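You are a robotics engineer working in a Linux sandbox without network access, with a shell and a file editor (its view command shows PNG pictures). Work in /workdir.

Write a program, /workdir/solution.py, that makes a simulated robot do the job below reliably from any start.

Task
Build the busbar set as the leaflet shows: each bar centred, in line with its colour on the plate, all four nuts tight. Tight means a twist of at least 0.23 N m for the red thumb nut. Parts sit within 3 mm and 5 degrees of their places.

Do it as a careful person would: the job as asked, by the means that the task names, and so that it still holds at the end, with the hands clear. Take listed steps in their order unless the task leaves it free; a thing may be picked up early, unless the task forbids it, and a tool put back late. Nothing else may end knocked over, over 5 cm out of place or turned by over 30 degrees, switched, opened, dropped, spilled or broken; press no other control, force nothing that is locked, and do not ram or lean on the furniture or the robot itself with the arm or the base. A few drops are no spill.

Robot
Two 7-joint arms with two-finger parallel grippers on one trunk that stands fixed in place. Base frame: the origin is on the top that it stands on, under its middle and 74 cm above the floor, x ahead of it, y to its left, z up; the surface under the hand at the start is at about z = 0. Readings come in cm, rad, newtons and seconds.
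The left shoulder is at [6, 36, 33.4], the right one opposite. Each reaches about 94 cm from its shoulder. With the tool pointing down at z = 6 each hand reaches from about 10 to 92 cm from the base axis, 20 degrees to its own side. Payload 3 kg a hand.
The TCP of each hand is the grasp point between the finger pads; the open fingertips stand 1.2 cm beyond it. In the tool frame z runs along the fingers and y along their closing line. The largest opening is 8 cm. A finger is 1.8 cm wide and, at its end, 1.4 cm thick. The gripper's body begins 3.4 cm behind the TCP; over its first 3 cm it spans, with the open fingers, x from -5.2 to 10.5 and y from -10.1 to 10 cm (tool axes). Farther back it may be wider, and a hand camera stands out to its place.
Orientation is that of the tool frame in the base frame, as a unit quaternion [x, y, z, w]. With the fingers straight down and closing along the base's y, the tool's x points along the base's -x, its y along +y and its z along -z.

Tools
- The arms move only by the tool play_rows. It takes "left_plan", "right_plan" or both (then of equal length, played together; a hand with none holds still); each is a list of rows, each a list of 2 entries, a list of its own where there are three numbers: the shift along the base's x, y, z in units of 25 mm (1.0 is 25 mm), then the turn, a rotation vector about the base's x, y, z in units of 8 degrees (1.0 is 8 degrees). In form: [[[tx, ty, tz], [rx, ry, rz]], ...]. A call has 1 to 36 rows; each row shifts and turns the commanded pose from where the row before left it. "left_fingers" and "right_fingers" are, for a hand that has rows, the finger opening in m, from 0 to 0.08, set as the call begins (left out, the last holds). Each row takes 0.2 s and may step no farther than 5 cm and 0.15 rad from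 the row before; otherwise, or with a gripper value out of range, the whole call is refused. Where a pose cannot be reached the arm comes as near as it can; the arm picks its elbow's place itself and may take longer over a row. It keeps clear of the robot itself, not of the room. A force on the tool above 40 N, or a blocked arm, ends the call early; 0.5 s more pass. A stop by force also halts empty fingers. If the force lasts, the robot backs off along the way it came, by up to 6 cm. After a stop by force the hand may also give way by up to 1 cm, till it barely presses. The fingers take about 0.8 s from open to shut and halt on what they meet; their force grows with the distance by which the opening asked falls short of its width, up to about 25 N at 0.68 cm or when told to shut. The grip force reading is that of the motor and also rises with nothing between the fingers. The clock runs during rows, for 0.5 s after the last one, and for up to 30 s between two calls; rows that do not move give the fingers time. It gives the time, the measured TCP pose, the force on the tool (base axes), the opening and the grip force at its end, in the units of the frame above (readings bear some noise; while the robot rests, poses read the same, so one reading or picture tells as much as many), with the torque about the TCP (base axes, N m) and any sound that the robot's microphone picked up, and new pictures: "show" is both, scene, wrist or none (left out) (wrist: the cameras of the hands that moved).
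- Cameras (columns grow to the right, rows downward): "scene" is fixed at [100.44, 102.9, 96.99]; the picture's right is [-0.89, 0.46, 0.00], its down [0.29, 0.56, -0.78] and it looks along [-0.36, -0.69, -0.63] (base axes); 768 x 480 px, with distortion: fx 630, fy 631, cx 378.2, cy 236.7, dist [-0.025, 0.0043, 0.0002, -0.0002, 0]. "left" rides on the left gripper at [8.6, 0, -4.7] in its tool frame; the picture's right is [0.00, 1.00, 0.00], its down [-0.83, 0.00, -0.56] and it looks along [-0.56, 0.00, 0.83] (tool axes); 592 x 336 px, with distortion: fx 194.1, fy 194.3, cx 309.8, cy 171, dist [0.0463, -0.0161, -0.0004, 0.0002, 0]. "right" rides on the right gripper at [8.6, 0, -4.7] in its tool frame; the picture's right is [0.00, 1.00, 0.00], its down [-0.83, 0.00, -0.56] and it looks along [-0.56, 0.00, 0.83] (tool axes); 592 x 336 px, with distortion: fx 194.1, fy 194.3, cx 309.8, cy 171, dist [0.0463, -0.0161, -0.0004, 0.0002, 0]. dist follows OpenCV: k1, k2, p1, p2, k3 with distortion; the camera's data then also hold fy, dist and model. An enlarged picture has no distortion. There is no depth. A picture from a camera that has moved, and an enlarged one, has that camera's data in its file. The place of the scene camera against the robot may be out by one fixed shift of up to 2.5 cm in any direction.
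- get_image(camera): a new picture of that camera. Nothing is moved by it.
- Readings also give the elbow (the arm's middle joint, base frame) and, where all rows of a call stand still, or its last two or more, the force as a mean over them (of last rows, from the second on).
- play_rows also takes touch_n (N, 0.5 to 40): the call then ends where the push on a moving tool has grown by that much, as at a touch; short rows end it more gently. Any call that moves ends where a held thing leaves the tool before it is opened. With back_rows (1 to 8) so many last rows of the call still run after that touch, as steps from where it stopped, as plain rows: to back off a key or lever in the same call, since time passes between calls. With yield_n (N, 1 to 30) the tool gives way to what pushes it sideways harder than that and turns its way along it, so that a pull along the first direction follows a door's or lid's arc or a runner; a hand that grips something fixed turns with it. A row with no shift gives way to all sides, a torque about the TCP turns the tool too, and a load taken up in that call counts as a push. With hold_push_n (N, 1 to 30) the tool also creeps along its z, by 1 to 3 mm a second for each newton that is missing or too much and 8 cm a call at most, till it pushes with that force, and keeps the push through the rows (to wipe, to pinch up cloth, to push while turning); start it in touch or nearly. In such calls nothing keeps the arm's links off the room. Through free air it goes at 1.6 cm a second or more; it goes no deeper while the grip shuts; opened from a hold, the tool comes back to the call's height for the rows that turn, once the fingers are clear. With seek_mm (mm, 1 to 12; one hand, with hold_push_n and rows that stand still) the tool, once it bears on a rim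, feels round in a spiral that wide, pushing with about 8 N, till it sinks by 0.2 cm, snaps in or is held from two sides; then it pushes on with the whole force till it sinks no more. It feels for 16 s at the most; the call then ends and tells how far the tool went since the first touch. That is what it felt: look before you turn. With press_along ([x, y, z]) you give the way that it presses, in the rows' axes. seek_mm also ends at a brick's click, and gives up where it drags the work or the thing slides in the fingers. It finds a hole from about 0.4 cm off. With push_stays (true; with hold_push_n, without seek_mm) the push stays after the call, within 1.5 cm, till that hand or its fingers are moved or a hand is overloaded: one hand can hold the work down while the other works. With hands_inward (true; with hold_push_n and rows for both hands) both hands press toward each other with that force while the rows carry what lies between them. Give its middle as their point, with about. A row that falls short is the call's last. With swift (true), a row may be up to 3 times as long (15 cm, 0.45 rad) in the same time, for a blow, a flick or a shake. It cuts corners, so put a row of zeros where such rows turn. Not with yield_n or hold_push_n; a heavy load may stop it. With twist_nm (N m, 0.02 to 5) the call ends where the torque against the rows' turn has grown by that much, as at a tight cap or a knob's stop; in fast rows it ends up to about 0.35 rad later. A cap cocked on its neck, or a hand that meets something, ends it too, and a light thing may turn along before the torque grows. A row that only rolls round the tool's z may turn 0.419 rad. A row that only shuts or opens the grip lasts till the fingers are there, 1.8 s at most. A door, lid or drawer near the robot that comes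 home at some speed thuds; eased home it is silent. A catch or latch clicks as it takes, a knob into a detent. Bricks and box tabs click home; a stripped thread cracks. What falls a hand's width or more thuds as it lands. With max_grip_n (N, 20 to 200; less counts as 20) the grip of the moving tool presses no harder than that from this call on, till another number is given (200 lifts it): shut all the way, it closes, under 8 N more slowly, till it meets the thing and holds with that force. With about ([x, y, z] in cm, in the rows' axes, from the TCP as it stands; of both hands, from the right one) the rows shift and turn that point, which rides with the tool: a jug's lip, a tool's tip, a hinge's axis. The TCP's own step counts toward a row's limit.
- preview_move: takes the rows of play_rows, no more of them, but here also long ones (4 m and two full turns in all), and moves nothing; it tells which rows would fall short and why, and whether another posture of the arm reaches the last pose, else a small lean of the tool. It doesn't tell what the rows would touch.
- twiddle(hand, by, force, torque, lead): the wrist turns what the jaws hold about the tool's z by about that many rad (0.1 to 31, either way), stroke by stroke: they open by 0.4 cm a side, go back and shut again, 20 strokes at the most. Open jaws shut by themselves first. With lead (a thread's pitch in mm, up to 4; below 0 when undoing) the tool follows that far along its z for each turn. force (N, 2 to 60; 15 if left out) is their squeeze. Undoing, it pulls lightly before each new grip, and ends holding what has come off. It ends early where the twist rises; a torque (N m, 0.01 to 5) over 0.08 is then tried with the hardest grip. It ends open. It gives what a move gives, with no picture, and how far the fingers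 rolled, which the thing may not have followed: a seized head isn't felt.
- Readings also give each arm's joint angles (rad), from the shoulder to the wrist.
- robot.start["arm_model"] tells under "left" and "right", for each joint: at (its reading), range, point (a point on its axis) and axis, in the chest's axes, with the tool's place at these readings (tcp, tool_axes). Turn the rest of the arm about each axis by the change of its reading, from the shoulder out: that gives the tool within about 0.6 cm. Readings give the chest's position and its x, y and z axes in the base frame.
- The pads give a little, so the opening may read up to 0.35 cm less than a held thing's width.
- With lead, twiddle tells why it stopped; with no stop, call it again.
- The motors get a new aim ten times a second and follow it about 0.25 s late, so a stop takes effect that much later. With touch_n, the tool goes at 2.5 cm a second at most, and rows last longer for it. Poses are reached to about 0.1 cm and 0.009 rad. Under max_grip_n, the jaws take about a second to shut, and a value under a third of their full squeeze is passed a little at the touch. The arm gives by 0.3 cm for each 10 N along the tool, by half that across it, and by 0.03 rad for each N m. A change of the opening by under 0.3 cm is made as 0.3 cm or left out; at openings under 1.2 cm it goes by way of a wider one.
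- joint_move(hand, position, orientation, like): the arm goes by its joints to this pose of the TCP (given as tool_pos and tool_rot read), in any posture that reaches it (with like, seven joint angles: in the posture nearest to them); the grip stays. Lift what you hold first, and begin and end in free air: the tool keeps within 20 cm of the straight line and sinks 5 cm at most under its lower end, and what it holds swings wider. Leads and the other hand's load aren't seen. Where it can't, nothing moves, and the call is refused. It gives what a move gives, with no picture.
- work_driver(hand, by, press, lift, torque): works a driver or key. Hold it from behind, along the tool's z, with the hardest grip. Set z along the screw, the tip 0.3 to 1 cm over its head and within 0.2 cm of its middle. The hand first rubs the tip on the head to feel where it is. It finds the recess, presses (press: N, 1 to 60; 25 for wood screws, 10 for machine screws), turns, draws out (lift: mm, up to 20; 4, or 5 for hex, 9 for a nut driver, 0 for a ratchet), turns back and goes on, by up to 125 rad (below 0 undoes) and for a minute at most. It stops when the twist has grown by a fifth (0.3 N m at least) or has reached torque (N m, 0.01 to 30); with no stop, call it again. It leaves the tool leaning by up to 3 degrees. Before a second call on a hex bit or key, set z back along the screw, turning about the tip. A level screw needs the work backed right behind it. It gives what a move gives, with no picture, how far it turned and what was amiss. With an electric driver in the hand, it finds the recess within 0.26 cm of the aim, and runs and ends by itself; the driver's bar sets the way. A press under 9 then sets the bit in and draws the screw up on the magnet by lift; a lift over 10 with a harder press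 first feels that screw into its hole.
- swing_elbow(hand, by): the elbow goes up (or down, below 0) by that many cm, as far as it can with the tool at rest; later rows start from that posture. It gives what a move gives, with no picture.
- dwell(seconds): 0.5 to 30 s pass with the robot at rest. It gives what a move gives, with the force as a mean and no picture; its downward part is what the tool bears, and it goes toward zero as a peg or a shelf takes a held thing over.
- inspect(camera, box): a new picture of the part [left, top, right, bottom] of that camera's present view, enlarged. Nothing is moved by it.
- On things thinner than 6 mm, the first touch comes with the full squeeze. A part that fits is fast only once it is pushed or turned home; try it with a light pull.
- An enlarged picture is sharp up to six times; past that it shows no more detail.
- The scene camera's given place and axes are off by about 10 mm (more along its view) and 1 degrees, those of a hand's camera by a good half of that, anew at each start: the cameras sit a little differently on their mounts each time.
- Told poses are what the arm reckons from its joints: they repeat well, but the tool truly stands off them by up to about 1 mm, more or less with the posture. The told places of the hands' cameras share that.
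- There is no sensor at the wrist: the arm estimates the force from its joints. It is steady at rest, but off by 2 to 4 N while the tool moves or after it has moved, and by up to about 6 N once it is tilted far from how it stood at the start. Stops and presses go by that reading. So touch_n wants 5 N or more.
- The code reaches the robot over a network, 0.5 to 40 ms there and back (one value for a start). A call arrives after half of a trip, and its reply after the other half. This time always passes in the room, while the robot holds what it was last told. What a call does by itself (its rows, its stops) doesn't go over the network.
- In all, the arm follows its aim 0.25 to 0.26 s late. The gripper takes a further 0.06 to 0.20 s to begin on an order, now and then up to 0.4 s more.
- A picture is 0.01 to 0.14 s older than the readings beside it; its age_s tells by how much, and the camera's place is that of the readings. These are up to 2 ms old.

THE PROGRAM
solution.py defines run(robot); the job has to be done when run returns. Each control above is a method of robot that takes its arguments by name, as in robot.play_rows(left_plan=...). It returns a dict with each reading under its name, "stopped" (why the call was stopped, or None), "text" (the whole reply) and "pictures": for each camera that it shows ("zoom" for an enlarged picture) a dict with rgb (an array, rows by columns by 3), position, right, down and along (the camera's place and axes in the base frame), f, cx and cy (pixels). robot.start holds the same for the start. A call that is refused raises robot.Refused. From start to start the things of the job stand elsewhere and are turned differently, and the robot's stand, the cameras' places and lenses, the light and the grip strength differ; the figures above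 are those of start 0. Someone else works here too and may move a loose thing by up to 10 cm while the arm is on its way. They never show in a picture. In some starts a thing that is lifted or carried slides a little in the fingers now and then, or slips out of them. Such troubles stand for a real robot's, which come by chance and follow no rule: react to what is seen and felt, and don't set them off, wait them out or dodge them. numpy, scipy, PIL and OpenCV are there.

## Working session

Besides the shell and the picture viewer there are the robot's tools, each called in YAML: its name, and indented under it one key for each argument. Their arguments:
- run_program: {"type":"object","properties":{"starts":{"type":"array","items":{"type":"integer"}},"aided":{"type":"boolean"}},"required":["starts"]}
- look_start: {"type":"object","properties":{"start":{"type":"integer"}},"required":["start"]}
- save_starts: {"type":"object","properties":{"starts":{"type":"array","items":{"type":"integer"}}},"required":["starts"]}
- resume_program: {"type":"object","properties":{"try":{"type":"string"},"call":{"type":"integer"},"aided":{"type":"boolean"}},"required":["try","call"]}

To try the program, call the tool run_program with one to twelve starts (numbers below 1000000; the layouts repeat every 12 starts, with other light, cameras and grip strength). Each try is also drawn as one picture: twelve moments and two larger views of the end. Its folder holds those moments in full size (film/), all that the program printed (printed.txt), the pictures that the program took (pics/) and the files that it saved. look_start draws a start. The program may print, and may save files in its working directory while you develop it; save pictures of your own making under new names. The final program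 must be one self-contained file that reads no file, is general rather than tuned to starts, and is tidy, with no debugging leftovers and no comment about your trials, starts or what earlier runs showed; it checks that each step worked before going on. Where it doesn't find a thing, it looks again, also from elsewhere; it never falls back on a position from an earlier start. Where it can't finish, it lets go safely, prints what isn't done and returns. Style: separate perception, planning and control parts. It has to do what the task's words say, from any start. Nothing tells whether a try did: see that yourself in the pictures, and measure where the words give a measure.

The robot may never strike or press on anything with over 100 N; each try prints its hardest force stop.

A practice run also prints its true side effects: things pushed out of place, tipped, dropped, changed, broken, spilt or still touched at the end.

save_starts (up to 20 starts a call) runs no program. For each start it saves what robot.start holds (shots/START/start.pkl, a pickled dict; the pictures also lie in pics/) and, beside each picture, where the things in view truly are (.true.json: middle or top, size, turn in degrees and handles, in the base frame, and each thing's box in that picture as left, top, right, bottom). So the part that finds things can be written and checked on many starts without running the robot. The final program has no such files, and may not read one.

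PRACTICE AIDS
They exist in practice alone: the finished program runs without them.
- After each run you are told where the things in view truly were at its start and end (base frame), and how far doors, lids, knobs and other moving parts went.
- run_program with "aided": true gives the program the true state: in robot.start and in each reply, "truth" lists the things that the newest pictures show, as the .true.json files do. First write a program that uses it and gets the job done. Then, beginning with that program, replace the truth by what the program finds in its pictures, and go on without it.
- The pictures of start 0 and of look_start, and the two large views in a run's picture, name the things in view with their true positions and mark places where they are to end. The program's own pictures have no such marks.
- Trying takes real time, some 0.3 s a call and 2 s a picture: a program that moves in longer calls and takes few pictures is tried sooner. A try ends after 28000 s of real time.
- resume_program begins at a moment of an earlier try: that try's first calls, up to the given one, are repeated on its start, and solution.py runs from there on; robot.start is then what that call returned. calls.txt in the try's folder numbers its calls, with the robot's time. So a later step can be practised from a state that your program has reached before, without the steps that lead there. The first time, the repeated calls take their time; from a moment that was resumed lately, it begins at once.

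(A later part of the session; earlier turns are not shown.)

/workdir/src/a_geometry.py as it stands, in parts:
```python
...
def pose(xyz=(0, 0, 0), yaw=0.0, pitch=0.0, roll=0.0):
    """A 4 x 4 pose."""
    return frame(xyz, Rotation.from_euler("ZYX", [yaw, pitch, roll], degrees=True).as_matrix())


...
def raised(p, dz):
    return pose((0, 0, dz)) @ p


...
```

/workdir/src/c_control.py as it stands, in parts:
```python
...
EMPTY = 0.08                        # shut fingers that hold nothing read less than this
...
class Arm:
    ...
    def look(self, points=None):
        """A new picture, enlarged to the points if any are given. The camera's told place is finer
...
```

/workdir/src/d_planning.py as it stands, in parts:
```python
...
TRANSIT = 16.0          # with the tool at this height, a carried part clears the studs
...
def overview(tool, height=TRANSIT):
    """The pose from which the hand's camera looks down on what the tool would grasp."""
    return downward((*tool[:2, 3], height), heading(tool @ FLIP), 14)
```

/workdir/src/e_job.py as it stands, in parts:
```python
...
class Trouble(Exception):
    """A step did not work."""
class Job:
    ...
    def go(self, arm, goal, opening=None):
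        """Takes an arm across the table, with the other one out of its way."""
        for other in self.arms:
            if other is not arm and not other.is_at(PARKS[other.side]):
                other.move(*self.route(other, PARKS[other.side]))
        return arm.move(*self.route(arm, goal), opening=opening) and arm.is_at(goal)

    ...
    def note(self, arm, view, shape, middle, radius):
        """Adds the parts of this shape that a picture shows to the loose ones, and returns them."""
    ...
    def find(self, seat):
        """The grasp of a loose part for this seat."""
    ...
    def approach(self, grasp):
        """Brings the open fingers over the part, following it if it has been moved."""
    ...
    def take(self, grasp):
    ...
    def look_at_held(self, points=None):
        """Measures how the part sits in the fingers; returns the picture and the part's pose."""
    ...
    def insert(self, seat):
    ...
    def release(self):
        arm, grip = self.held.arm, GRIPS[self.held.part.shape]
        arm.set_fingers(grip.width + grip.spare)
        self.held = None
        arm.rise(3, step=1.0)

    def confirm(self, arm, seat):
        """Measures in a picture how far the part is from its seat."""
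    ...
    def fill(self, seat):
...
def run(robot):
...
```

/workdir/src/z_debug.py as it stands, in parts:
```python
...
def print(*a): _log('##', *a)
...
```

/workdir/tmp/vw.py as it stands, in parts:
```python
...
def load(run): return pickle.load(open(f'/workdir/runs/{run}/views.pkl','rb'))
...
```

```bash
cd /workdir && cat src/c_control.py src/d_planning.py
```

```text
# ======================================================================================
# Control
# ======================================================================================

FLIP = pose(pitch=180)              # turns an upright frame into the tool's, and back
SHOULDER_X, SHOULDER_Y = 6.0, 36.0
EMPTY = 0.08                        # shut fingers that hold nothing read less than this
STILL = [[0, 0, 0], [0, 0, 0]]


def downward(xyz, yaw, tilt=0.0):
    """A tool pose with the fingers down; a tilt turns its camera towards the vertical."""
    return pose(xyz, yaw) @ FLIP @ pose(pitch=tilt)


class Arm:
    """One arm with its gripper and its camera."""

    def __init__(self, robot, side):
        self.robot, self.side = robot, side
        self.sign = 1 if side == "left" else -1
        self.mount, self.balance = np.eye(4), np.ones(3)
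        self.camera_places = []
        lens = robot.start["pictures"][side]
        self.lens = lens["f"], np.array([lens["cx"], lens["cy"]]), lens.get("dist", (0, 0))
        self.picture_size = np.array(lens["rgb"].shape[1::-1])
        self.take(robot.start)

    def take(self, reply):
        """Takes over the readings of a reply; true if the call ran to its end."""
        self.reply = reply
        self.pose = frame(reply[self.side + "_tool_pos"],
                          Rotation.from_quat(reply[self.side + "_tool_rot"]).as_matrix())
        self.opening = reply[self.side + "_grip_width"]
        self.force = np.array(reply[self.side + "_wrist_force"])
        self.pictured = False
        return not reply["stopped"]

    def winding(self, p):
        """How far a tool pose turns the last joint from the middle of its range."""
        azimuth = np.degrees(np.arctan2(p[1, 3] - self.sign * SHOULDER_Y, p[0, 3] - SHOULDER_X))
        return wrap(heading(p @ FLIP) - azimuth + self.sign * 45), azimuth

    def rows_through(self, targets, step, turn_step=8.0):
        """Rows that lead through the poses, turning the way round that the wrist allows."""
        path = [self.pose]
        for target in targets:
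            start = path[-1]
            spin = sum(self.winding(target)) - sum(self.winding(start))
            lean = Rotation.from_matrix((pose(yaw=-spin) @ target)[:3, :3] @ start[:3, :3].T).as_rotvec()
            shift = target[:3, 3] - start[:3, 3]
            count = int(np.ceil(max(np.linalg.norm(shift) / step,
                                    np.hypot(spin, np.degrees(np.linalg.norm(lean))) / turn_step, 1e-6)))
            shares = np.r_[np.arange(0.5, count), count] / count if step > 1 and count > 1 \
                else np.arange(1, count + 1) / count
            path += [frame(start[:3, 3] + t * shift, pose(yaw=spin * t)[:3, :3]
                           @ Rotation.from_rotvec(lean * t).as_matrix() @ start[:3, :3]) for t in shares]
        # The robot rounds each row, so every row makes up for what those before it left out.
        rows, place, axes = [], self.pose[:3, 3], self.pose[:3, :3]
        for p in path[1:]:
            shift = np.round(p[:3, 3] - place, 2)
            turn = np.round(Rotation.from_matrix(p[:3, :3] @ axes.T).as_rotvec(), 3)
            place, axes = place + shift, Rotation.from_rotvec(turn).as_matrix() @ axes
            rows.append([(shift / 2.5).tolist(), (np.degrees(turn) / 8).tolist()])
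        return rows

    def play(self, rows, opening=None, **options):
        if opening is not None:
            options[self.side + "_fingers"] = float(np.clip(opening, 0, 8)) / 100
        for first in range(0, len(rows), 36):
            if not self.take(self.robot.play_rows(**{self.side + "_plan": rows[first:first + 36]}, **options)):
                return False
        return True

    def move(self, *targets, step=4.0, opening=None):
        """Goes through the poses and comes to rest; true if nothing stopped it."""
        return self.play(self.rows_through(targets, step) + [STILL], opening)

    def feel(self, target, force=8.0, step=0.5):
        """Goes slowly to the pose; false if it touched something on the way."""
        return self.play(self.rows_through([target], step) + [STILL], touch_n=force)

    def rise(self, height, step=2.0):
        return height <= 0 or self.move(raised(self.pose, height), step=step)

    def lower(self, level, force=7.0, step=0.3):
        """Goes straight down to this height; false if it touched something on the way."""
        return self.feel(raised(self.pose, level - self.pose[2, 3]), force, step)

    def seek(self):
        """Presses lightly and feels round till the held part sinks."""
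        self.play([STILL] * 3, hold_push_n=8, seek_mm=2)

    def is_at(self, p):
        distance, angle = gap(self.pose, p)
        return distance < 0.4 and angle < 2.0

    def set_fingers(self, opening):
        return self.play([STILL], opening)

    def fingers(self, margin=0.1):
        return placed_boxes(finger_boxes(self.opening), self.pose, margin)

    def box_around(self, points):
        """The part of the camera's picture that shows these points."""
        focal, centre, dist = self.lens
        local = carry(inverse(self.pose @ self.camera_place() @ self.mount), points)
        flat = (local[:, :2] / np.maximum(local[:, 2:], 0.5)).clip(-1.7, 1.7)
        square = (flat ** 2).sum(1, keepdims=True).clip(0, 3)
        pixels = centre + focal * flat * (1 + dist[0] * square + dist[1] * square ** 2)
        half = np.clip(np.ptp(pixels, axis=0) / 2 + 8, self.picture_size / 10, self.picture_size / 2)
        middle = np.clip((pixels.min(0) + pixels.max(0)) / 2, half, self.picture_size - half)
        return np.r_[middle - half, middle + half]

    def camera_place(self):
        first = self.camera_places[0]
        return first @ twist(np.mean([untwist(inverse(first) @ p) for p in self.camera_places], axis=0))

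    def look(self, points=None):
        """A new picture, enlarged to the points if any are given. The camera's told place is finer
        than the tool's reading, so it also sharpens the tool's pose."""
        box = np.r_[0, 0, self.picture_size] if points is None else self.box_around(points)
        picture = self.robot.inspect(camera=self.side, box=[int(v) for v in box])["pictures"]["zoom"]
        view = View(picture, self.mount, self.balance)
        if not self.pictured:
            self.camera_places.append(inverse(self.pose) @ view.told)
        self.pose, self.pictured = view.told @ inverse(self.camera_place()), True
        view.blockers = self.fingers()
        return view



# ======================================================================================
# Planning
# ======================================================================================

# A place on the jig: the part's pose there, and the height at which its underside can first catch.
Seat = namedtuple("Seat", "name shape pose entry")
Part = namedtuple("Part", "shape pose merit")
# How a part is held: places of the TCP along it (best first), its height, the width between the
# pads, and how much wider the fingers may go in its seat.
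Grip = namedtuple("Grip", "places height width spare")
Grasp = namedtuple("Grasp", "arm part hold opening room")     # hold: the tool's pose in the part's frame

GRIPS = {
    SUPPORT: Grip((0, -3.4, 3.4, -5.5, 5.5), 2.75, 2.8, 0.7),
    BARRIER: Grip((0, -3, 3), 4.65, 0.3, 1.0),
    CLAMP: Grip((-1.7, 1.7, -5.4, 5.4), 2.2, 2.8, 0.8),
    SHROUD: Grip((0,), 1.9, 1.6, 1.2),
    NUT: Grip((0,), 1.55, 2.9, 0.9),
    **{bar: Grip((0, -3, 3), 1.9, 0.5, 1.0) for bar in BARS.values()},
}
TRANSIT = 16.0          # with the tool at this height, a carried part clears the studs
SWEEP = 14.5            # how far the hand or a carried part stands out from the TCP
PARKS = {"left": downward((45, 48, 30), -45), "right": downward((45, -48, 30), 45)}

# Poses from which a hand overlooks the table: a first round, and a second one from other sides.
LOOKOUTS = [
    {"left": [downward((60, 10, 21), 0, 22), downward((44, 31, 21), 0, 22)],
     "right": [downward((60, -14, 21), 0, 22), downward((54, -38, 21), 0, 22), downward((36, -46, 21), 0, 22)]},
    {"left": [downward((60, 12, 21), -90, 22), downward((42, 32, 21), -90, 22), downward((50, 5, 24), -150, 15)],
     "right": [downward((60, -10, 21), 90, 22), downward((56, -36, 21), 90, 22), downward((36, -42, 21), 90, 22)]},
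]


def plan_seats(colours):
    """The seats in the leaflet's order."""
    sides = (("right", -STUD_Y), ("left", STUD_Y))
    return ([Seat(f"{side} support", SUPPORT, pose((0, y, 0)), STUD_TOP) for side, y in sides]
            + [Seat(f"{colour} bar", BARS[colour], pose((x, 0, BAR_SEAT), 90), SUPPORT.size[2])
               for colour, x in zip(colours, LANES)]
            + [Seat(f"barrier {k + 1}", BARRIER, pose(((k - 1) * PITCH, 0, BARRIER_SEAT), 90), SUPPORT.size[2])
               for k in range(3)]
            + [Seat(f"{side} clamp", CLAMP, pose((0, y, CLAMP_SEAT)), STUD_TOP) for side, y in sides]
            + [Seat("shroud", SHROUD, pose((0, 0, SHROUD_SEAT), 90), STUD_TOP)]
            + [Seat(f"nut {k + 1}", NUT, pose((*STUDS[stud], NUT_SEAT)), STUD_TOP)
               for k, stud in enumerate((3, 2, 1, 0))])


def stock_rest(shape):
    """How a part lies before it is used: upright, on the table or in the rack."""
    return pose(RACK_SEAT * Z) if shape.size[1] < 1 else np.eye(4)


def turns(shape):
    """The turns about its z that leave a part as it was."""
    return [pose(yaw=yaw) for yaw in range(0, 360, 30 if shape is NUT else 180)]


def bulk_of(parts):
    return [box for part in parts for box in placed_boxes(part.shape.bulk, part.pose)]


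def solids_of(parts):
    return [box for part in parts for box in placed_boxes(part.shape.solids, part.pose)]


def consistent(parts, fixed):
    """The parts without those that would have to lie inside a fixed thing, or inside a surer part."""
    kept = []
    for part in sorted(parts, key=lambda p: (p.merit > 0.7 and p.shape is not NUT, p.merit), reverse=True):
        if clearance(bulk_of([part]), bulk_of(fixed + kept)) > -0.12:
            kept.append(part)
    return kept


def strain(arm, tool):
    """How awkward a tool pose is for an arm: 0 for easy ones, about 1 at its limits."""
    reach = np.linalg.norm(tool[:2, 3] - (SHOULDER_X, arm.sign * SHOULDER_Y))
    return ramp(abs(arm.winding(tool)[0]), 95, 160) + max(0.0, (reach - 45) / 40) ** 2


def plan_grasps(arms, part, obstacles):
    """The ways to take a part, best first."""
    grip, ranked = GRIPS[part.shape], []
    for turn, (rank, place) in itertools.product(turns(part.shape), enumerate(grip.places)):
        turned, hold = part._replace(pose=part.pose @ turn), downward((place, 0, grip.height), 0)
        for opening in (grip.width + 1.3, grip.width + 0.9, grip.width + 0.55):
            hand = placed_boxes(hand_boxes(opening), turned.pose @ hold)
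            room = min(clearance(hand[:4], obstacles), clearance(hand[4:], obstacles) - 0.4)
            if room > 0.3:
                break
        ranked += [(8 * max(0.3 - room, 0) + 0.3 * rank + strain(arm, turned.pose @ hold)
                    + abs(arm.winding(turned.pose @ hold)[0]) / 1000, Grasp(arm, turned, hold, opening, room))
                   for arm in arms]
    return [grasp for _, grasp in sorted(ranked, key=lambda entry: entry[0])]


def plan_turn(arm, shape, goal, hold, obstacles):
    """Which way round the part best goes to its goal."""
    def cost(turn):
        tool = goal @ turn @ hold
        return (strain(arm, tool) + abs(arm.winding(tool)[0]) / 1000
                - min(clearance(placed_boxes(hand_boxes(0), tool), obstacles), 2.0))
    return min(turns(shape), key=cost)


def plan_route(start, goal, leaflet):
    """Poses that lead up, round the front of the leaflet, and down to the goal."""
    route = [raised(p, max(0.0, TRANSIT - p[2, 3])) for p in (start, goal)]
    distance, angle = gap(*route)
    if distance > 15 or angle > 60:
        front = carry(leaflet, [(side * LEAFLET.size[0] / 2, 5.5, 0) for side in (-1, 1)])[:, 0].max() + SWEEP
        route[1:1] = [pose((front - p[0, 3]) * X) @ p for p in route if p[0, 3] < front]
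    route = [start] + route + [goal]
    return [b for a, b in zip(route, route[1:]) if max(gap(a, b)) > 0.001] or [goal]


def overview(tool, height=TRANSIT):
    """The pose from which the hand's camera looks down on what the tool would grasp."""
    return downward((*tool[:2, 3], height), heading(tool @ FLIP), 14)
```

```bash
cd /workdir && cat src/e_job.py src/z_debug.py build.py tmp/vw.py
```

```text
# ======================================================================================
# The job
# ======================================================================================

class Trouble(Exception):
    """A step did not work."""


class Job:
    """Keeps track of where things are, and fills the jig's seats one by one."""

    def __init__(self, robot):
        self.arms = [Arm(robot, "left"), Arm(robot, "right")]
        self.jigs = {}              # the jig's pose as each arm reckons it
        self.leaflet = None
        self.loose, self.built, self.seats = [], [], []
        self.held = None

    # ---- Knowing where things are ----

    def fixed(self, arm):
        jig = self.jigs[arm.side]
        return [Part(JIG, jig, 1), Part(LEAFLET, self.leaflet, 1)] \
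            + [Part(seat.shape, jig @ seat.pose, 1) for seat in self.built]

    def go(self, arm, goal, opening=None):
        """Takes an arm across the table, with the other one out of its way."""
        for other in self.arms:
            if other is not arm and not other.is_at(PARKS[other.side]):
                other.move(*self.route(other, PARKS[other.side]))
        return arm.move(*self.route(arm, goal), opening=opening) and arm.is_at(goal)

    def route(self, arm, goal):
        return [goal] if self.leaflet is None else plan_route(arm.pose, goal, self.leaflet)

    def survey(self):
        """Finds the jig, calibrates both cameras on it, and looks over the table."""
        jig = self.first_sight(self.arms[0])
        for arm in self.arms:
            views = self.calibrate(arm, jig)
            jig = self.jigs[arm.side]
            if self.leaflet is None:
                self.seats = plan_seats(lane_colours(views[0], jig))
                self.leaflet = self.sight_leaflet(arm, jig)
            self.look_over(arm, LOOKOUTS[0], list(GRIPS))

    def first_sight(self, arm):
        for y, yaw in ((0, 0), (-12, -20), (14, 0), (0, -60)):
            self.go(arm, downward((50, y, 26), yaw, 20))
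            fit = find_jig(arm.look(), (45, y))
            if fit and merit(fit) > 0.45:
                return pose((*fit.pose[:2, 3], PLATE_HEIGHT), heading(fit.pose))
        raise Trouble("the jig was not found")

    def calibrate(self, arm, jig):
        """Looks at the jig from several sides, which tells how the camera sits on its mount."""
        sightings, views = [], []
        for y, yaw in ((-8, 0), (8, 0), (2, -90), (0, -165), (-4, -45), (0, -130), (3, 20)):
            self.go(arm, downward(jig[:3, 3] + (0, arm.sign * y, 17), arm.sign * yaw))
            view = arm.look()
            p = search(view, JIG, jig, spread((2, 2, 1.2), (0, 0, 2)), spread([0.4] * 3, [1] * 3))
            fit = refine([view], JIG, p, spread((2, 2, 1), (2, 2, 10)), reaches=(5, 4, 3, 2, 2))
            if fit.quality > 0.65:
                sightings.append((view.told, inverse(view.camera) @ fit.pose))
                views.append(view)
            if len(views) >= 4:
                mount, where, miss = solve_mount(sightings, jig)
                if miss < 2.5:
                    for view in views:
                        view.camera = view.told @ mount
                    arm.mount, arm.balance, self.jigs[arm.side] = mount, plate_balance(views[0], where), where
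                    return views
        raise Trouble(f"the {arm.side} camera's pictures of the jig do not agree")

    def sight_leaflet(self, arm, jig):
        for y, tilt in ((0, -10), (8, -20), (-8, -20)):
            self.go(arm, downward(jig[:3, 3] + (0, y, 19), -arm.sign * 165, tilt))
            fit = find_leaflet(arm.look(), jig)
            if fit.quality > 0.65:
                return fit.pose
        raise Trouble("the leaflet was not found")

    def note(self, arm, view, shape, middle, radius):
        """Adds the parts of this shape that a picture shows to the loose ones, and returns them."""
        fixed = self.fixed(arm)
        fits = locate(view, shape, stock_rest(shape), middle, radius, bulk_of(fixed), 3 if radius < 20 else 7)
        parts = consistent([Part(shape, fit.pose, merit(fit)) for fit in fits
                            if merit(fit) > (0.3 if shape is NUT else 0.55)], fixed)
        self.loose = consistent(self.loose + parts, fixed)
        return parts

    def look_over(self, arm, lookouts, shapes):
        for lookout in lookouts[arm.side]:
            self.go(arm, lookout, opening=8)
            view = arm.look()
            for shape in shapes:
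                self.note(arm, view, shape, lookout[:2, 3], 28)

    def forget(self, part):
        self.loose = [p for p in self.loose if p.shape is not part.shape or gap(p.pose, part.pose)[0] > 1.5]

    def obstacles(self, arm, part):
        return bulk_of(self.fixed(arm) + consistent(self.loose, [part]))

    def find(self, seat):
        """The grasp of a loose part for this seat."""
        for lookouts in LOOKOUTS + [None]:
            for arm in sorted(self.arms, key=lambda a: a.is_at(PARKS[a.side])):
                grasps = [plan_grasps(self.arms, part, self.obstacles(arm, part))[0]
                          for part in self.loose if part.shape is seat.shape]
                if grasps:
                    goal = self.jigs[arm.side] @ seat.pose
                    return max(grasps, key=lambda g: min(g.room, 0.3) + min(g.part.merit, 0.75)
                               - 0.02 * abs(g.hold[0, 3]) - 0.015 * gap(g.part.pose, goal)[0] * (seat.shape is NUT))
                if lookouts:
                    self.look_over(arm, lookouts, [seat.shape])
        raise Trouble(f"no {seat.shape.name} was found")

    # ---- Taking a part ----

    def approach(self, grasp):
        """Brings the open fingers over the part, following it if it has been moved."""
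        for _ in range(4):
            arm, part = grasp.arm, grasp.part
            self.go(arm, overview(part.pose @ grasp.hold), opening=8)
            self.forget(part)
            seen = self.note(arm, arm.look(), part.shape, part.pose[:2, 3], 13)
            if not seen:
                break
            part = min(seen, key=lambda p: gap(p.pose, grasp.part.pose)[0])
            grasp = plan_grasps([arm], part, self.obstacles(arm, part))[0]
            tool = grasp.part.pose @ grasp.hold
            hover = raised(tool, max(2.0, 7.2 - tool[2, 3]))
            if not self.go(arm, hover, opening=grasp.opening):
                raise Trouble(f"the hand did not get over the {part.shape.name}")
            view = arm.look(corners(part.shape, part.pose, 1.5))
            fit = fit_lying(view, part.shape, grasp.part.pose, 0.8, solids_of(consistent(self.loose, [part])))
            if fit.quality > 0.6 and fit.colour > 0.5 and gap(fit.pose, grasp.part.pose)[0] < 0.6:
                return grasp._replace(part=part._replace(pose=fit.pose))
        raise Trouble(f"the {grasp.part.shape.name} is not where it was seen")

    def take(self, grasp):
        arm, shape, tool = grasp.arm, grasp.part.shape, grasp.part.pose @ grasp.hold
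        arm.move(raised(tool, arm.pose[2, 3] - tool[2, 3]))
        arm.lower(tool[2, 3], step=0.5)
        if arm.pose[2, 3] > tool[2, 3] + 0.2:
            arm.rise(3)
            raise Trouble(f"the fingers met something on their way to the {shape.name}")
        self.forget(grasp.part)
        arm.set_fingers(0)
        if abs(arm.opening - GRIPS[shape].width) > 0.4 or arm.opening < EMPTY:
            arm.set_fingers(grasp.opening)
            raise Trouble(f"the fingers missed the {shape.name}")
        offset = (inverse(grasp.part.pose) @ arm.pose)[:3, 3] * (1, 0, 1)
        self.held = grasp._replace(hold=frame(offset, grasp.hold[:3, :3]))
        arm.rise(2.5, step=0.8)

    def look_at_held(self, points=None):
        """Measures how the part sits in the fingers; returns the picture and the part's pose."""
        arm, shape = self.held.arm, self.held.part.shape
        if arm.opening < EMPTY:
            raise Trouble(f"the {shape.name} has slipped out of the fingers")
        view = arm.look(points)
        fit = fit_held(view, shape, arm.pose @ inverse(self.held.hold), arm.pose[:3, 3])
        if fit.quality < 0.5:
            raise Trouble(f"the {shape.name} does not sit in the fingers as it should")
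        self.held = self.held._replace(hold=inverse(fit.pose) @ arm.pose)
        return view, fit.pose

    # ---- Putting it in its seat ----

    def align(self, place, height):
        """Holds the part exactly over a place on the jig; returns that place as the camera saw it."""
        arm, shape = self.held.arm, self.held.part.shape
        ends = np.array([(-1, 0, 0), (1, 0, 0)]) * (0 if shape is NUT else STUD_Y)
        for _ in range(2):
            view, p = self.look_at_held()
            blockers = solids_of(self.fixed(arm)[2:] + [Part(shape, p, 1)])
            jig = refine([view], JIG, self.jigs[arm.side], spread((0.1, 0.1, 0.04), (0.1, 0.1, 0.3)),
                         placed_boxes(blockers, np.eye(4), 0.08)).pose
            goal = jig @ place
            if np.abs(carry(inverse(goal) @ p, ends) - ends)[:, :2].max() < 0.06:
                break
            arm.move(raised(goal, height) @ self.held.hold)
        return goal

    def insert(self, seat):
        arm, jig = self.held.arm, self.jigs[self.held.arm.side]
        place = seat.pose @ plan_turn(arm, seat.shape, jig @ seat.pose, self.held.hold,
                                      placed_boxes(LEAFLET.bulk, self.leaflet))
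        height = seat.entry + 0.6 - seat.pose[2, 3]
        tool = jig @ place @ self.held.hold
        self.go(arm, raised(tool, TRANSIT - tool[2, 3]))
        self.look_at_held()
        for _ in range(3):
            arm.feel(raised(jig @ place, height) @ self.held.hold)
            goal = self.align(place, height)
            level = (goal @ self.held.hold)[2, 3]
            arm.lower(level - 0.1)
            for _ in range(2):
                if arm.pose[2, 3] > level + 0.25 and arm.opening > EMPTY:
                    arm.seek()
            if arm.opening < EMPTY:
                return
            if arm.pose[2, 3] < level + 0.25:
                along = (inverse(goal) @ self.look_at_held()[1])[0, 3]
                if seat.entry < STUD_TOP and abs(along) > 0.08:
                    arm.move(pose(0.1 * Z - along * goal[:3, 0]) @ arm.pose)
                return
            arm.rise(level + height + 0.3 - arm.pose[2, 3], step=1.0)
        raise Trouble(f"the {seat.shape.name} does not go into its seat")

    def release(self):
        arm, grip = self.held.arm, GRIPS[self.held.part.shape]
        arm.set_fingers(grip.width + grip.spare)
        self.held = None
        arm.rise(3, step=1.0)

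    def confirm(self, arm, seat):
        """Measures in a picture how far the part is from its seat."""
        self.go(arm, overview(arm.pose), opening=8)
        view, blockers = arm.look(), solids_of(self.fixed(arm)[2:])
        placed = Part(seat.shape, self.jigs[arm.side] @ seat.pose, 1)
        jig = refine([view], JIG, self.jigs[arm.side], spread((0.1, 0.1, 0.04), (0.1, 0.1, 0.3)),
                     blockers + solids_of([placed])).pose
        fit = fit_lying(view, seat.shape, jig @ seat.pose, 0.8, placed_boxes(blockers, np.eye(4), -0.05))
        distance, angle = gap(fit.pose, jig @ seat.pose)
        print(f"{seat.name}: {10 * distance:.1f} mm and {angle:.1f} degrees from its place", fit.quality, fit.colour)
        if fit.quality < 0.55 or distance > 0.22 or angle > 3:
            raise Trouble(f"the {seat.name} is not in its place")

    def fill(self, seat):
        for _ in range(4):
            try:
                grasp = self.approach(self.find(seat))
                self.take(grasp)
                break
            except Trouble as trouble:
                print(trouble)
        self.insert(seat)
        self.release()
        self.confirm(grasp.arm, seat)
        self.built.append(seat)


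def run(robot):
    job = Job(robot)
    try:
        job.survey()
        for seat in job.seats[:12]:
            job.fill(seat)
        _dump(job, f"state{_N[0]}.pkl")
    except Trouble as trouble:
        print(trouble)


# ---------------- debug layer (never in the final program) ----------------
import pickle as _pk, re as _re, sys as _sys, time as _time, builtins as _bi, traceback as _tb
np.set_printoptions(precision=2, suppress=True, linewidth=200)
_VIEWS = []
_LOG = open('log.txt', 'w')
_T0 = _time.time()
def _log(*a): _bi.print(*a, file=_LOG, flush=True)
def print(*a): _log('##', *a)
def _p(p): return f"({p[0,3]:.2f},{p[1,3]:.2f},{p[2,3]:.2f}|" + ",".join(f"{a:.2f}" for a in Rotation.from_matrix(p[:3,:3]).as_euler('ZYX',degrees=True)) + ")"
def _f(f): return f"{_p(f.pose)} q{f.quality:.2f} c{f.colour:.2f} s{f.seen:.2f} e{f.error[:3]}"
_oi = View.__init__
def _vi(self, picture, mount, balance, blockers=()):
    _oi(self, picture, mount, balance, blockers); self.n = len(_VIEWS)
    d = {k: v for k, v in picture.items() if k != 'rgb'}
    d.update(jpg=cv2.imencode('.jpg', picture['rgb'], [cv2.IMWRITE_JPEG_QUALITY, 97, cv2.IMWRITE_JPEG_SAMPLING_FACTOR, cv2.IMWRITE_JPEG_SAMPLING_FACTOR_444])[1], mount=mount.copy(), balance=np.array(balance), fits=[])
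    _VIEWS.append(d)
View.__init__ = _vi
_ol = Arm.look
def _look(self, points=None):
    v = _ol(self, points); _VIEWS[-1].update(hand=self.side, tool=self.pose.copy(), opening=self.opening, time=self.reply['time'], by=_sys._getframe(1).f_code.co_name)
    _log(f"    view {v.n} {self.side} f{v.focal:.0f} noise {v.noise:.1f} {_VIEWS[-1]['by']}"); return v
Arm.look = _look
_orf = refine
def refine(views, shape, p, doubt, blockers=(), *a, **k):
    f = _orf(views, shape, p, doubt, blockers, *a, **k)
    for v in views: _VIEWS[v.n]['fits'].append(dict(shape=shape.name, start=p, pose=f.pose, q=f.quality, c=f.colour, s=f.seen, e=f.error, blockers=[tuple(b) for b in blockers]))
    st = [x.name for x in _tb.extract_stack(limit=5)]
    if 'locate' not in st or merit(f) > 0.5: _log(f"      fit {shape.name} {_f(f)} d{untwist(inverse(p) @ f.pose) * [1,1,1,57.3,57.3,57.3]}")
    return f
_ot = Arm.take
def _take(self, reply):
    ok = _ot(self, reply)
    extra = [l for l in reply['text'].split('\n') if not l.startswith(('left_', 'right_', 'left joints', 'right joints', 'time', 'chest', 'stopped in', 'truth'))]
    st = _re.sub(r'\(\w+ hand\)|; the commanded pose.*', '', reply['stopped'] or '').replace('the force on the tool changed by as much as was asked', 'TOUCH')
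    _log(f"    #{_N[0]} t{reply['time']:.1f} {self.side[0]} {_p(self.pose @ FLIP)} w{self.opening:.2f} F{self.force} M{np.array(reply[self.side + '_wrist_torque'])} {'STOP ' + st if st else ''} {extra or ''}")
    return ok
Arm.take = _take
_N = [0]; _TRUE = []
class _Robot:
    def __init__(self, r): self._r = r; self.start = r.start; self.Refused = r.Refused; self._truth(r.start)
    def _truth(self, rep):
        t = rep.get('truth')
        if isinstance(t, dict): t = t.get('things') or [x for v in t.values() for x in (v['things'] if isinstance(v, dict) else v)]
        for x in t or []:
            k = (x['name'], tuple(x.get('centre', ())), x.get('yaw'), x.get('tilt'))
            if k not in _TRUE: _TRUE.append(k); _log('        TRUTH', *k)
    def __getattr__(self, n):
        def call(**k):
            _N[0] += 1
            try: rep = getattr(self._r, n)(**k)
            except self.Refused as e: _log('REFUSED', n, e); raise
            self._truth(rep); return rep
        return call
_SH = {s.name: s for s in [JIG, LEAFLET, *GRIPS]}
class _P(_pk.Pickler):
    def persistent_id(self, o):
        if isinstance(o, Shape): return ('shape', o.name)
        if isinstance(o, _Robot): return ('robot',)
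        if isinstance(o, type) and o.__name__ in ('Job', 'Arm', 'Seat', 'Part', 'Grasp', 'Box', 'World'): return ('cls', o.__name__)
def _dump(job, name):
    with open(name, 'wb') as f: _P(f).dump(job)
def _restore(robot, name):
    class U(_pk.Unpickler):
        def persistent_load(self, i): return _SH[i[1]] if i[0] == 'shape' else robot if i[0] == 'robot' else globals()[i[1]]
    job = U(open(name, 'rb')).load()
    for a in job.arms: a.take(robot.start)
    return job
def _wrap(cls, name):
    o = getattr(cls, name)
    def w(self, *a, **k):
        if name == 'fill': _dump(self, f'state{_N[0]}.pkl'); _save()
        d = [f"{x.arm.side} {_p(x.part.pose)} hold{x.hold[:3,3]} open{x.opening:.2f} room{x.room:.2f}" if isinstance(x, Grasp) else x.name if isinstance(x, Seat) else '' for x in a]
        _log(f"{'=====' if name == 'fill' else '  >'} {name} call {_N[0]} real {_time.time() - _T0:.0f}", *d)
        r = o(self, *a, **k)
        if name == 'look_at_held': _log('      hold', _p(self.held.hold @ FLIP))
        return r
    setattr(cls, name, w)
for _n in ('fill', 'approach', 'take', 'insert', 'align', 'release', 'confirm', 'look_at_held', 'tighten', 'recover', 'hand_over', 'put_down', 'find_fallen'):
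    if hasattr(Job, _n): _wrap(Job, _n)
def _save(): _pk.dump(_VIEWS, open('views.pkl', 'wb'))
_orun = run
def _main(robot): _orun(robot)
def run(robot):
    try: _main(_Robot(robot))
    except Exception: _log(_tb.format_exc()); _bi.print(_tb.format_exc()[-600:])
    finally:
        _save(); _LOG.close()
        _bi.print(''.join([l for l in open('log.txt') if l.startswith('##')][-2:])[-300:], f'real {_time.time() - _T0:.0f}')
import sys,os
parts=[f for f in ['a_geometry','b_perception','c_control','d_planning','e_job'] if os.path.exists(f'src/{f}.py')]
s=''.join(open(f'src/{f}.py').read() for f in parts)
if len(sys.argv)>1:
    s+=open('src/z_debug.py').read()
    for f in sys.argv[2:]: s+='\n'+open(f).read()
open('solution.py','w').write(s.rstrip('\n')+'\n'); compile(s,'solution.py','exec'); print(len(s.split('\n')),'lines')
"""dev helpers: load views.pkl of a run, rebuild View objects, draw overlays"""
import sys,pickle,cv2,numpy as np,glob,os
sys.path.insert(0,'/workdir')
src=''.join(open(f'/workdir/src/{f}.py').read() for f in ['a_geometry','b_perception','c_control','d_planning'] if os.path.exists(f'/workdir/src/{f}.py'))
exec(compile(src,'lib','exec'),globals())
np.set_printoptions(precision=2,suppress=True,linewidth=200)
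def load(run): return pickle.load(open(f'/workdir/runs/{run}/views.pkl','rb'))
def rgb(d): return cv2.imdecode(d['jpg'],1)
def view(d,mount=None):
    p=dict(d); p['rgb']=rgb(d); v=View(p,d['mount'] if mount is None else mount,d['balance'])
    if 'tool' in d: v.blockers=placed_boxes(finger_boxes(d['opening']),d['tool'],0.1)
    return v
def P(p): return f"({p[0,3]:.2f},{p[1,3]:.2f},{p[2,3]:.2f}|" + ",".join(f"{a:.2f}" for a in Rotation.from_matrix(p[:3,:3]).as_euler('ZYX',degrees=True)) + ")"
def F(f): return f"{P(f.pose)} q{f.quality:.2f} c{f.colour:.2f} s{f.seen:.2f} e{f.error[:3]}"
SH={s.name:s for s in [JIG,SUPPORT,CLAMP,BARRIER,SHROUD,NUT,*BARS.values()]}
def draw(d,fits=None,scale=1,label=''):
    v=view(d); im=cv2.resize(rgb(d),None,fx=scale,fy=scale,interpolation=cv2.INTER_CUBIC)
    for f in (d['fits'] if fits is None else fits):
        s=SH.get(f['shape'])
        if s is None: continue
        pts=v.edges_of(s,f['pose'],[Box(*b) for b in f.get('blockers',[])])[0]
        col=(0,255,0) if f.get('q',1)>.7 else (255,255,0) if f.get('q',1)>.5 else (255,0,255)
        for u in (v.project(carry(f['pose'],pts))[0]+.5)*scale-.5: cv2.circle(im,tuple(int(x*8) for x in u),6,col,-1,cv2.LINE_AA,3)
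    cv2.putText(im,label,(4,16),0,.55,(255,255,255),2); cv2.putText(im,label,(4,16),0,.55,(0,0,0),1)
    return im
def sheet(ims,cols,out,w=None):
    if w: ims=[cv2.resize(i,(w,round(i.shape[0]*w/i.shape[1])),interpolation=cv2.INTER_AREA) for i in ims]
    H=max(i.shape[0] for i in ims); W=max(i.shape[1] for i in ims)
    S=np.zeros((H*((len(ims)+cols-1)//cols),W*cols,3),np.uint8)
    for k,i in enumerate(ims): S[k//cols*H:k//cols*H+i.shape[0],k%cols*W:k%cols*W+i.shape[1]]=i
    cv2.imwrite(out,S[...,::-1])
if __name__=='__main__':
    a=sys.argv[1:]; plain='-p' in a; a=[x for x in a if x!='-p']
    V=load(a[0]); ns=[int(x) for x in a[1:]]
    sheet([draw(V[n],[] if plain else None,1 if len(ns)>2 else 2,str(n)) for n in ns],1 if len(ns)<3 else 2 if len(ns)<7 else 3,'/workdir/tmp/m.png')
```

View /workdir/start0/pics/000_scene.png

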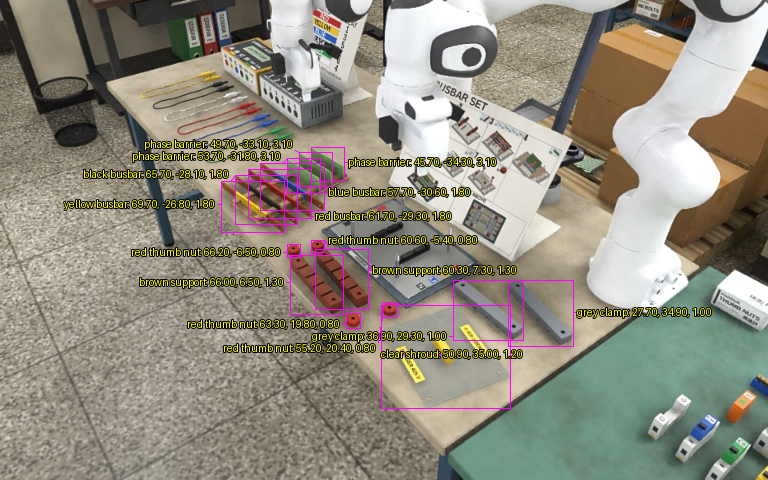

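```bash
cd /workdir && cat tmp/ik.py tmp/ik3.py && ls shots/0 shots/0/pics && python3 -c "
import json
d=json.load(open('shots/10/pics/000_scene.true.json'))
t=d['things'] if isinstance(d,dict) else d
for x in t: print({k:v for k,v in x.items() if k!='box'})
" && nproc && free -g
```

```text
import sys,re,json; sys.path.insert(0,'/workdir/tmp')
from vw import *
S=pickle.load(open('/workdir/shots/0/start.pkl','rb'))
M=S['arm_model']['right']
if __name__=='__main__':
    print(M); print(S['pictures']['right'].keys(), [k for k in S])
    for s in (1,2,13): 
        S2=pickle.load(open(f'/workdir/shots/{s}/start.pkl','rb')); print(S2['chest position'],S2['arm_model']['right']['joints'][0] if 'joints' in M else '')
from scipy.optimize import minimize
R_=np.array(M['range']); 
def fk(q):
    T=np.eye(4); pts=[]
    for k in range(7):
        p=np.array(M['point'][k])+[0,0,33.4]; pts.append(carry(T,p))
        T=T@pose(p)@twist(np.r_[0,0,0,unit(np.array(M['axis'][k]))*(q[k]-M['at'][k])])@pose(-p)
    return T@frame(np.array(M['tcp'])+[0,0,33.4],Rotation.from_matrix(np.array(M['tool_axes']).T).as_matrix()),np.array(pts)
SHO=np.array([6,-36,33.4])
def postures(T):
    """closed form: sweep q7; returns rows (phi, wrist distance, elbow xyz)"""
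    out=[]; z=T[:3,2]; o=T[:3,3]-21.04*z
    for phi in np.arange(0,360,3):
        e=T[:3,0]*np.cos(np.radians(phi))+T[:3,1]*np.sin(np.radians(phi)); W=o-8.8*e; a6=np.cross(z,e)
        out.append((phi,np.linalg.norm(W-SHO)))
    return np.array(out)
def ik(T,q0,margin=0.04):
    f=lambda q: np.r_[untwist(inverse(T)@fk(q)[0])*[1,1,1,30,30,30]*10,0.02*(fk(q)[1][2][2]-70)]
    r=least_squares(f,np.clip(q0,R_[:,0]+margin+.001,R_[:,1]-margin-.001),bounds=(R_[:,0]+margin,R_[:,1]-margin),max_nfev=80)
    return r.x,np.abs(r.fun[:6]).max()/10,fk(r.x)[1]
from ik import *
P0=np.array(M['point']); A0=np.array(M['axis'])
UP=np.linalg.norm(P0[3]-P0[0]); FO=np.linalg.norm(P0[4]-P0[3]); BEND=np.arccos(unit(P0[4]-P0[3])@A0[4]); print(UP,FO,np.degrees(BEND))
def nat(T):
    z=T[:3,2]; o=T[:3,3]-20.7*z-SHO; W=o-8.8*unit(o*[1,1,0])
    for _ in range(40):
        d=np.linalg.norm(W); dd=np.clip(d,20,71)
        pitch=np.arcsin(W[2]/d)-np.arccos((dd*dd+FO*FO-UP*UP)/(2*dd*FO))-BEND
        f=unit(W*[1,1,0])*np.cos(pitch)+Z*np.sin(pitch)
        W=.5*W+.5*(o-8.8*unit(f-(f@z)*z))
    return np.linalg.norm(W),np.degrees(pitch),W
LF=pickle.load(open('leaf.pkl','rb'))
if __name__=='__main__':
 print(nat(fk(M['at'])[0]),np.linalg.norm(P0[4]-P0[0]),np.degrees(np.arcsin(A0[4][2])))
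 for r in (34,32,30,28,26): print(r,[nat(downward((6+r,-36,z),0))[:2] for z in (5.5,16)])
 for s,(x,y,yaw) in {2:(22.6,-48.6,111),10:(25.3,-34.1,66),9:(28.2,-36.9,63),6:(30,-37.5,82)}.items():
  lf=find_leaflet(view(load(f'008_start{s}')[5]),LF[s][0]).pose
  for yw in (yaw,yaw-180):
    o=[]
    for tilt in (0,15,25,35,45,60):
        T=pose((x,y,.8),yw)@downward((5.3,0,4.7),0,tilt); d,p,W=nat(T)
        hb=placed_boxes(hand_boxes(2)+[box_between((-5,-5,-25),(5,5,-10))],T)
        col=clearance(hb,[Box(pose((6,-36,20),a),np.array([7,2.9,20])) for a in (0,45,90,135)])
        o.append(f"t{tilt}: d{d:.1f} L{clearance(hb,placed_boxes(LEAFLET.bulk,lf)):.1f} C{col:.1f}")
    print(s,yw,' | '.join(o))
shots/0:
pics
start.pkl

shots/0/pics:
000_left.json
000_left.png
000_left.true.json
000_right.json
000_right.png
000_right.true.json
000_scene.json
000_scene.png
000_scene.true.json
{'name': 'brown support', 'centre': [63.3, -10.6, 1.3], 'size': [2.8, 17.6, 2.6], 'yaw': 169.0, 'tilt': 0, 'foot_top_z': [0.0, 2.6]}
{'name': 'grey clamp', 'centre': [48.0, 25.7, 1.0], 'size': [2.8, 17.6, 2.0], 'yaw': 168.0, 'tilt': 0, 'foot_top_z': [0.0, 2.0]}
{'name': 'brown support', 'centre': [57.4, -9.4, 1.3], 'size': [2.8, 17.6, 2.6], 'yaw': 169.0, 'tilt': 0, 'foot_top_z': [0.0, 2.6]}
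{'name': 'grey clamp', 'centre': [37.9, 23.7, 1.0], 'size': [2.8, 17.6, 2.0], 'yaw': 172.0, 'tilt': 0, 'foot_top_z': [0.0, 2.0]}
{'name': 'red busbar', 'centre': [40.6, -41.1, 1.8], 'size': [26.0, 0.5, 2.0], 'yaw': 66.0, 'tilt': 0, 'foot_top_z': [0.8, 2.8]}
{'name': 'yellow busbar', 'centre': [48.3, -44.6, 1.8], 'size': [26.0, 0.5, 2.0], 'yaw': 66.0, 'tilt': 0, 'foot_top_z': [0.8, 2.8]}
{'name': 'blue busbar', 'centre': [36.8, -39.4, 1.8], 'size': [26.0, 0.5, 2.0], 'yaw': 66.0, 'tilt': 0, 'foot_top_z': [0.8, 2.8]}
{'name': 'black busbar', 'centre': [44.4, -42.9, 1.8], 'size': [26.0, 0.5, 2.0], 'yaw': 66.0, 'tilt': 0, 'foot_top_z': [0.8, 2.8]}
{'name': 'phase barrier', 'centre': [33.0, -37.6, 3.1], 'size': [13.2, 0.3, 4.5], 'yaw': 66.0, 'tilt': 0, 'foot_top_z': [0.8, 5.3]}
{'name': 'phase barrier', 'centre': [29.1, -35.9, 3.1], 'size': [13.2, 0.3, 4.5], 'yaw': 66.0, 'tilt': 0, 'foot_top_z': [0.8, 5.3]}
{'name': 'phase barrier', 'centre': [25.3, -34.1, 3.1], 'size': [13.2, 0.3, 4.5], 'yaw': 66.0, 'tilt': 0, 'foot_top_z': [0.8, 5.3]}
{'name': 'clear shroud', 'centre': [60.1, 18.6, 1.2], 'size': [20.4, 17.6, 2.4], 'yaw': 79.0, 'tilt': 0, 'foot_top_z': [0.0, 2.4]}
{'name': 'red thumb nut', 'centre': [58.8, -26.3, 0.8], 'size': [3.0, 3.0, 1.6], 'yaw': 77.0, 'tilt': 0, 'foot_top_z': [0.0, 1.6]}
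{'name': 'red thumb nut', 'centre': [54.4, -23.9, 0.8], 'size': [3.0, 3.0, 1.6], 'yaw': 82.0, 'tilt': 0, 'foot_top_z': [0.0, 1.6]}
{'name': 'red thumb nut', 'centre': [65.3, 2.4, 0.8], 'size': [3.0, 3.0, 1.6], 'yaw': 87.0, 'tilt': 0, 'foot_top_z': [0.0, 1.6]}
{'name': 'red thumb nut', 'centre': [58.3, 3.1, 0.8], 'size': [3.0, 3.0, 1.6], 'yaw': 79.0, 'tilt': 0, 'foot_top_z': [0.0, 1.6]}
2
               total        used        free      shared  buff/cache   available
Mem:               3           0           3           0           0           3
Swap:              0           0           0
```

```bash
cd /workdir && python3 - <<'E'
s=open('src/e_job.py').read()
a=s.index("    def fill(self, seat):"); b=s.index("def run(robot):")
s=s[:a]+'''    def fill(self, seat):
        for _ in range(5):
            try:
                grasp = self.approach(self.find(seat))
                self.take(grasp)
                self.insert(seat)
                self.release()
                self.confirm(grasp.arm, seat)
                self.built.append(seat)
                return
            except Trouble as trouble:
                print(trouble)
                if self.held and self.held.arm.opening < EMPTY:
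                    arm, self.held = self.held.arm, None
                    self.go(arm, overview(arm.pose), opening=8)
                    if not self.note(arm, arm.look(), seat.shape, arm.pose[:2, 3], 20):
                        raise Trouble("lost")
                elif self.held:
                    raise
        raise Trouble("gave up")


'''+s[b:]
s=s.replace('''        self.go(arm, raised(tool, TRANSIT - tool[2, 3]))
        self.look_at_held()''','''        if arm.opening > EMPTY:
            self.go(arm, raised(tool, TRANSIT - tool[2, 3]))
        self.look_at_held()''')
open('src/e_job.py','w').write(s)
E
python3 build.py debug
```

```text
1271 lines
```

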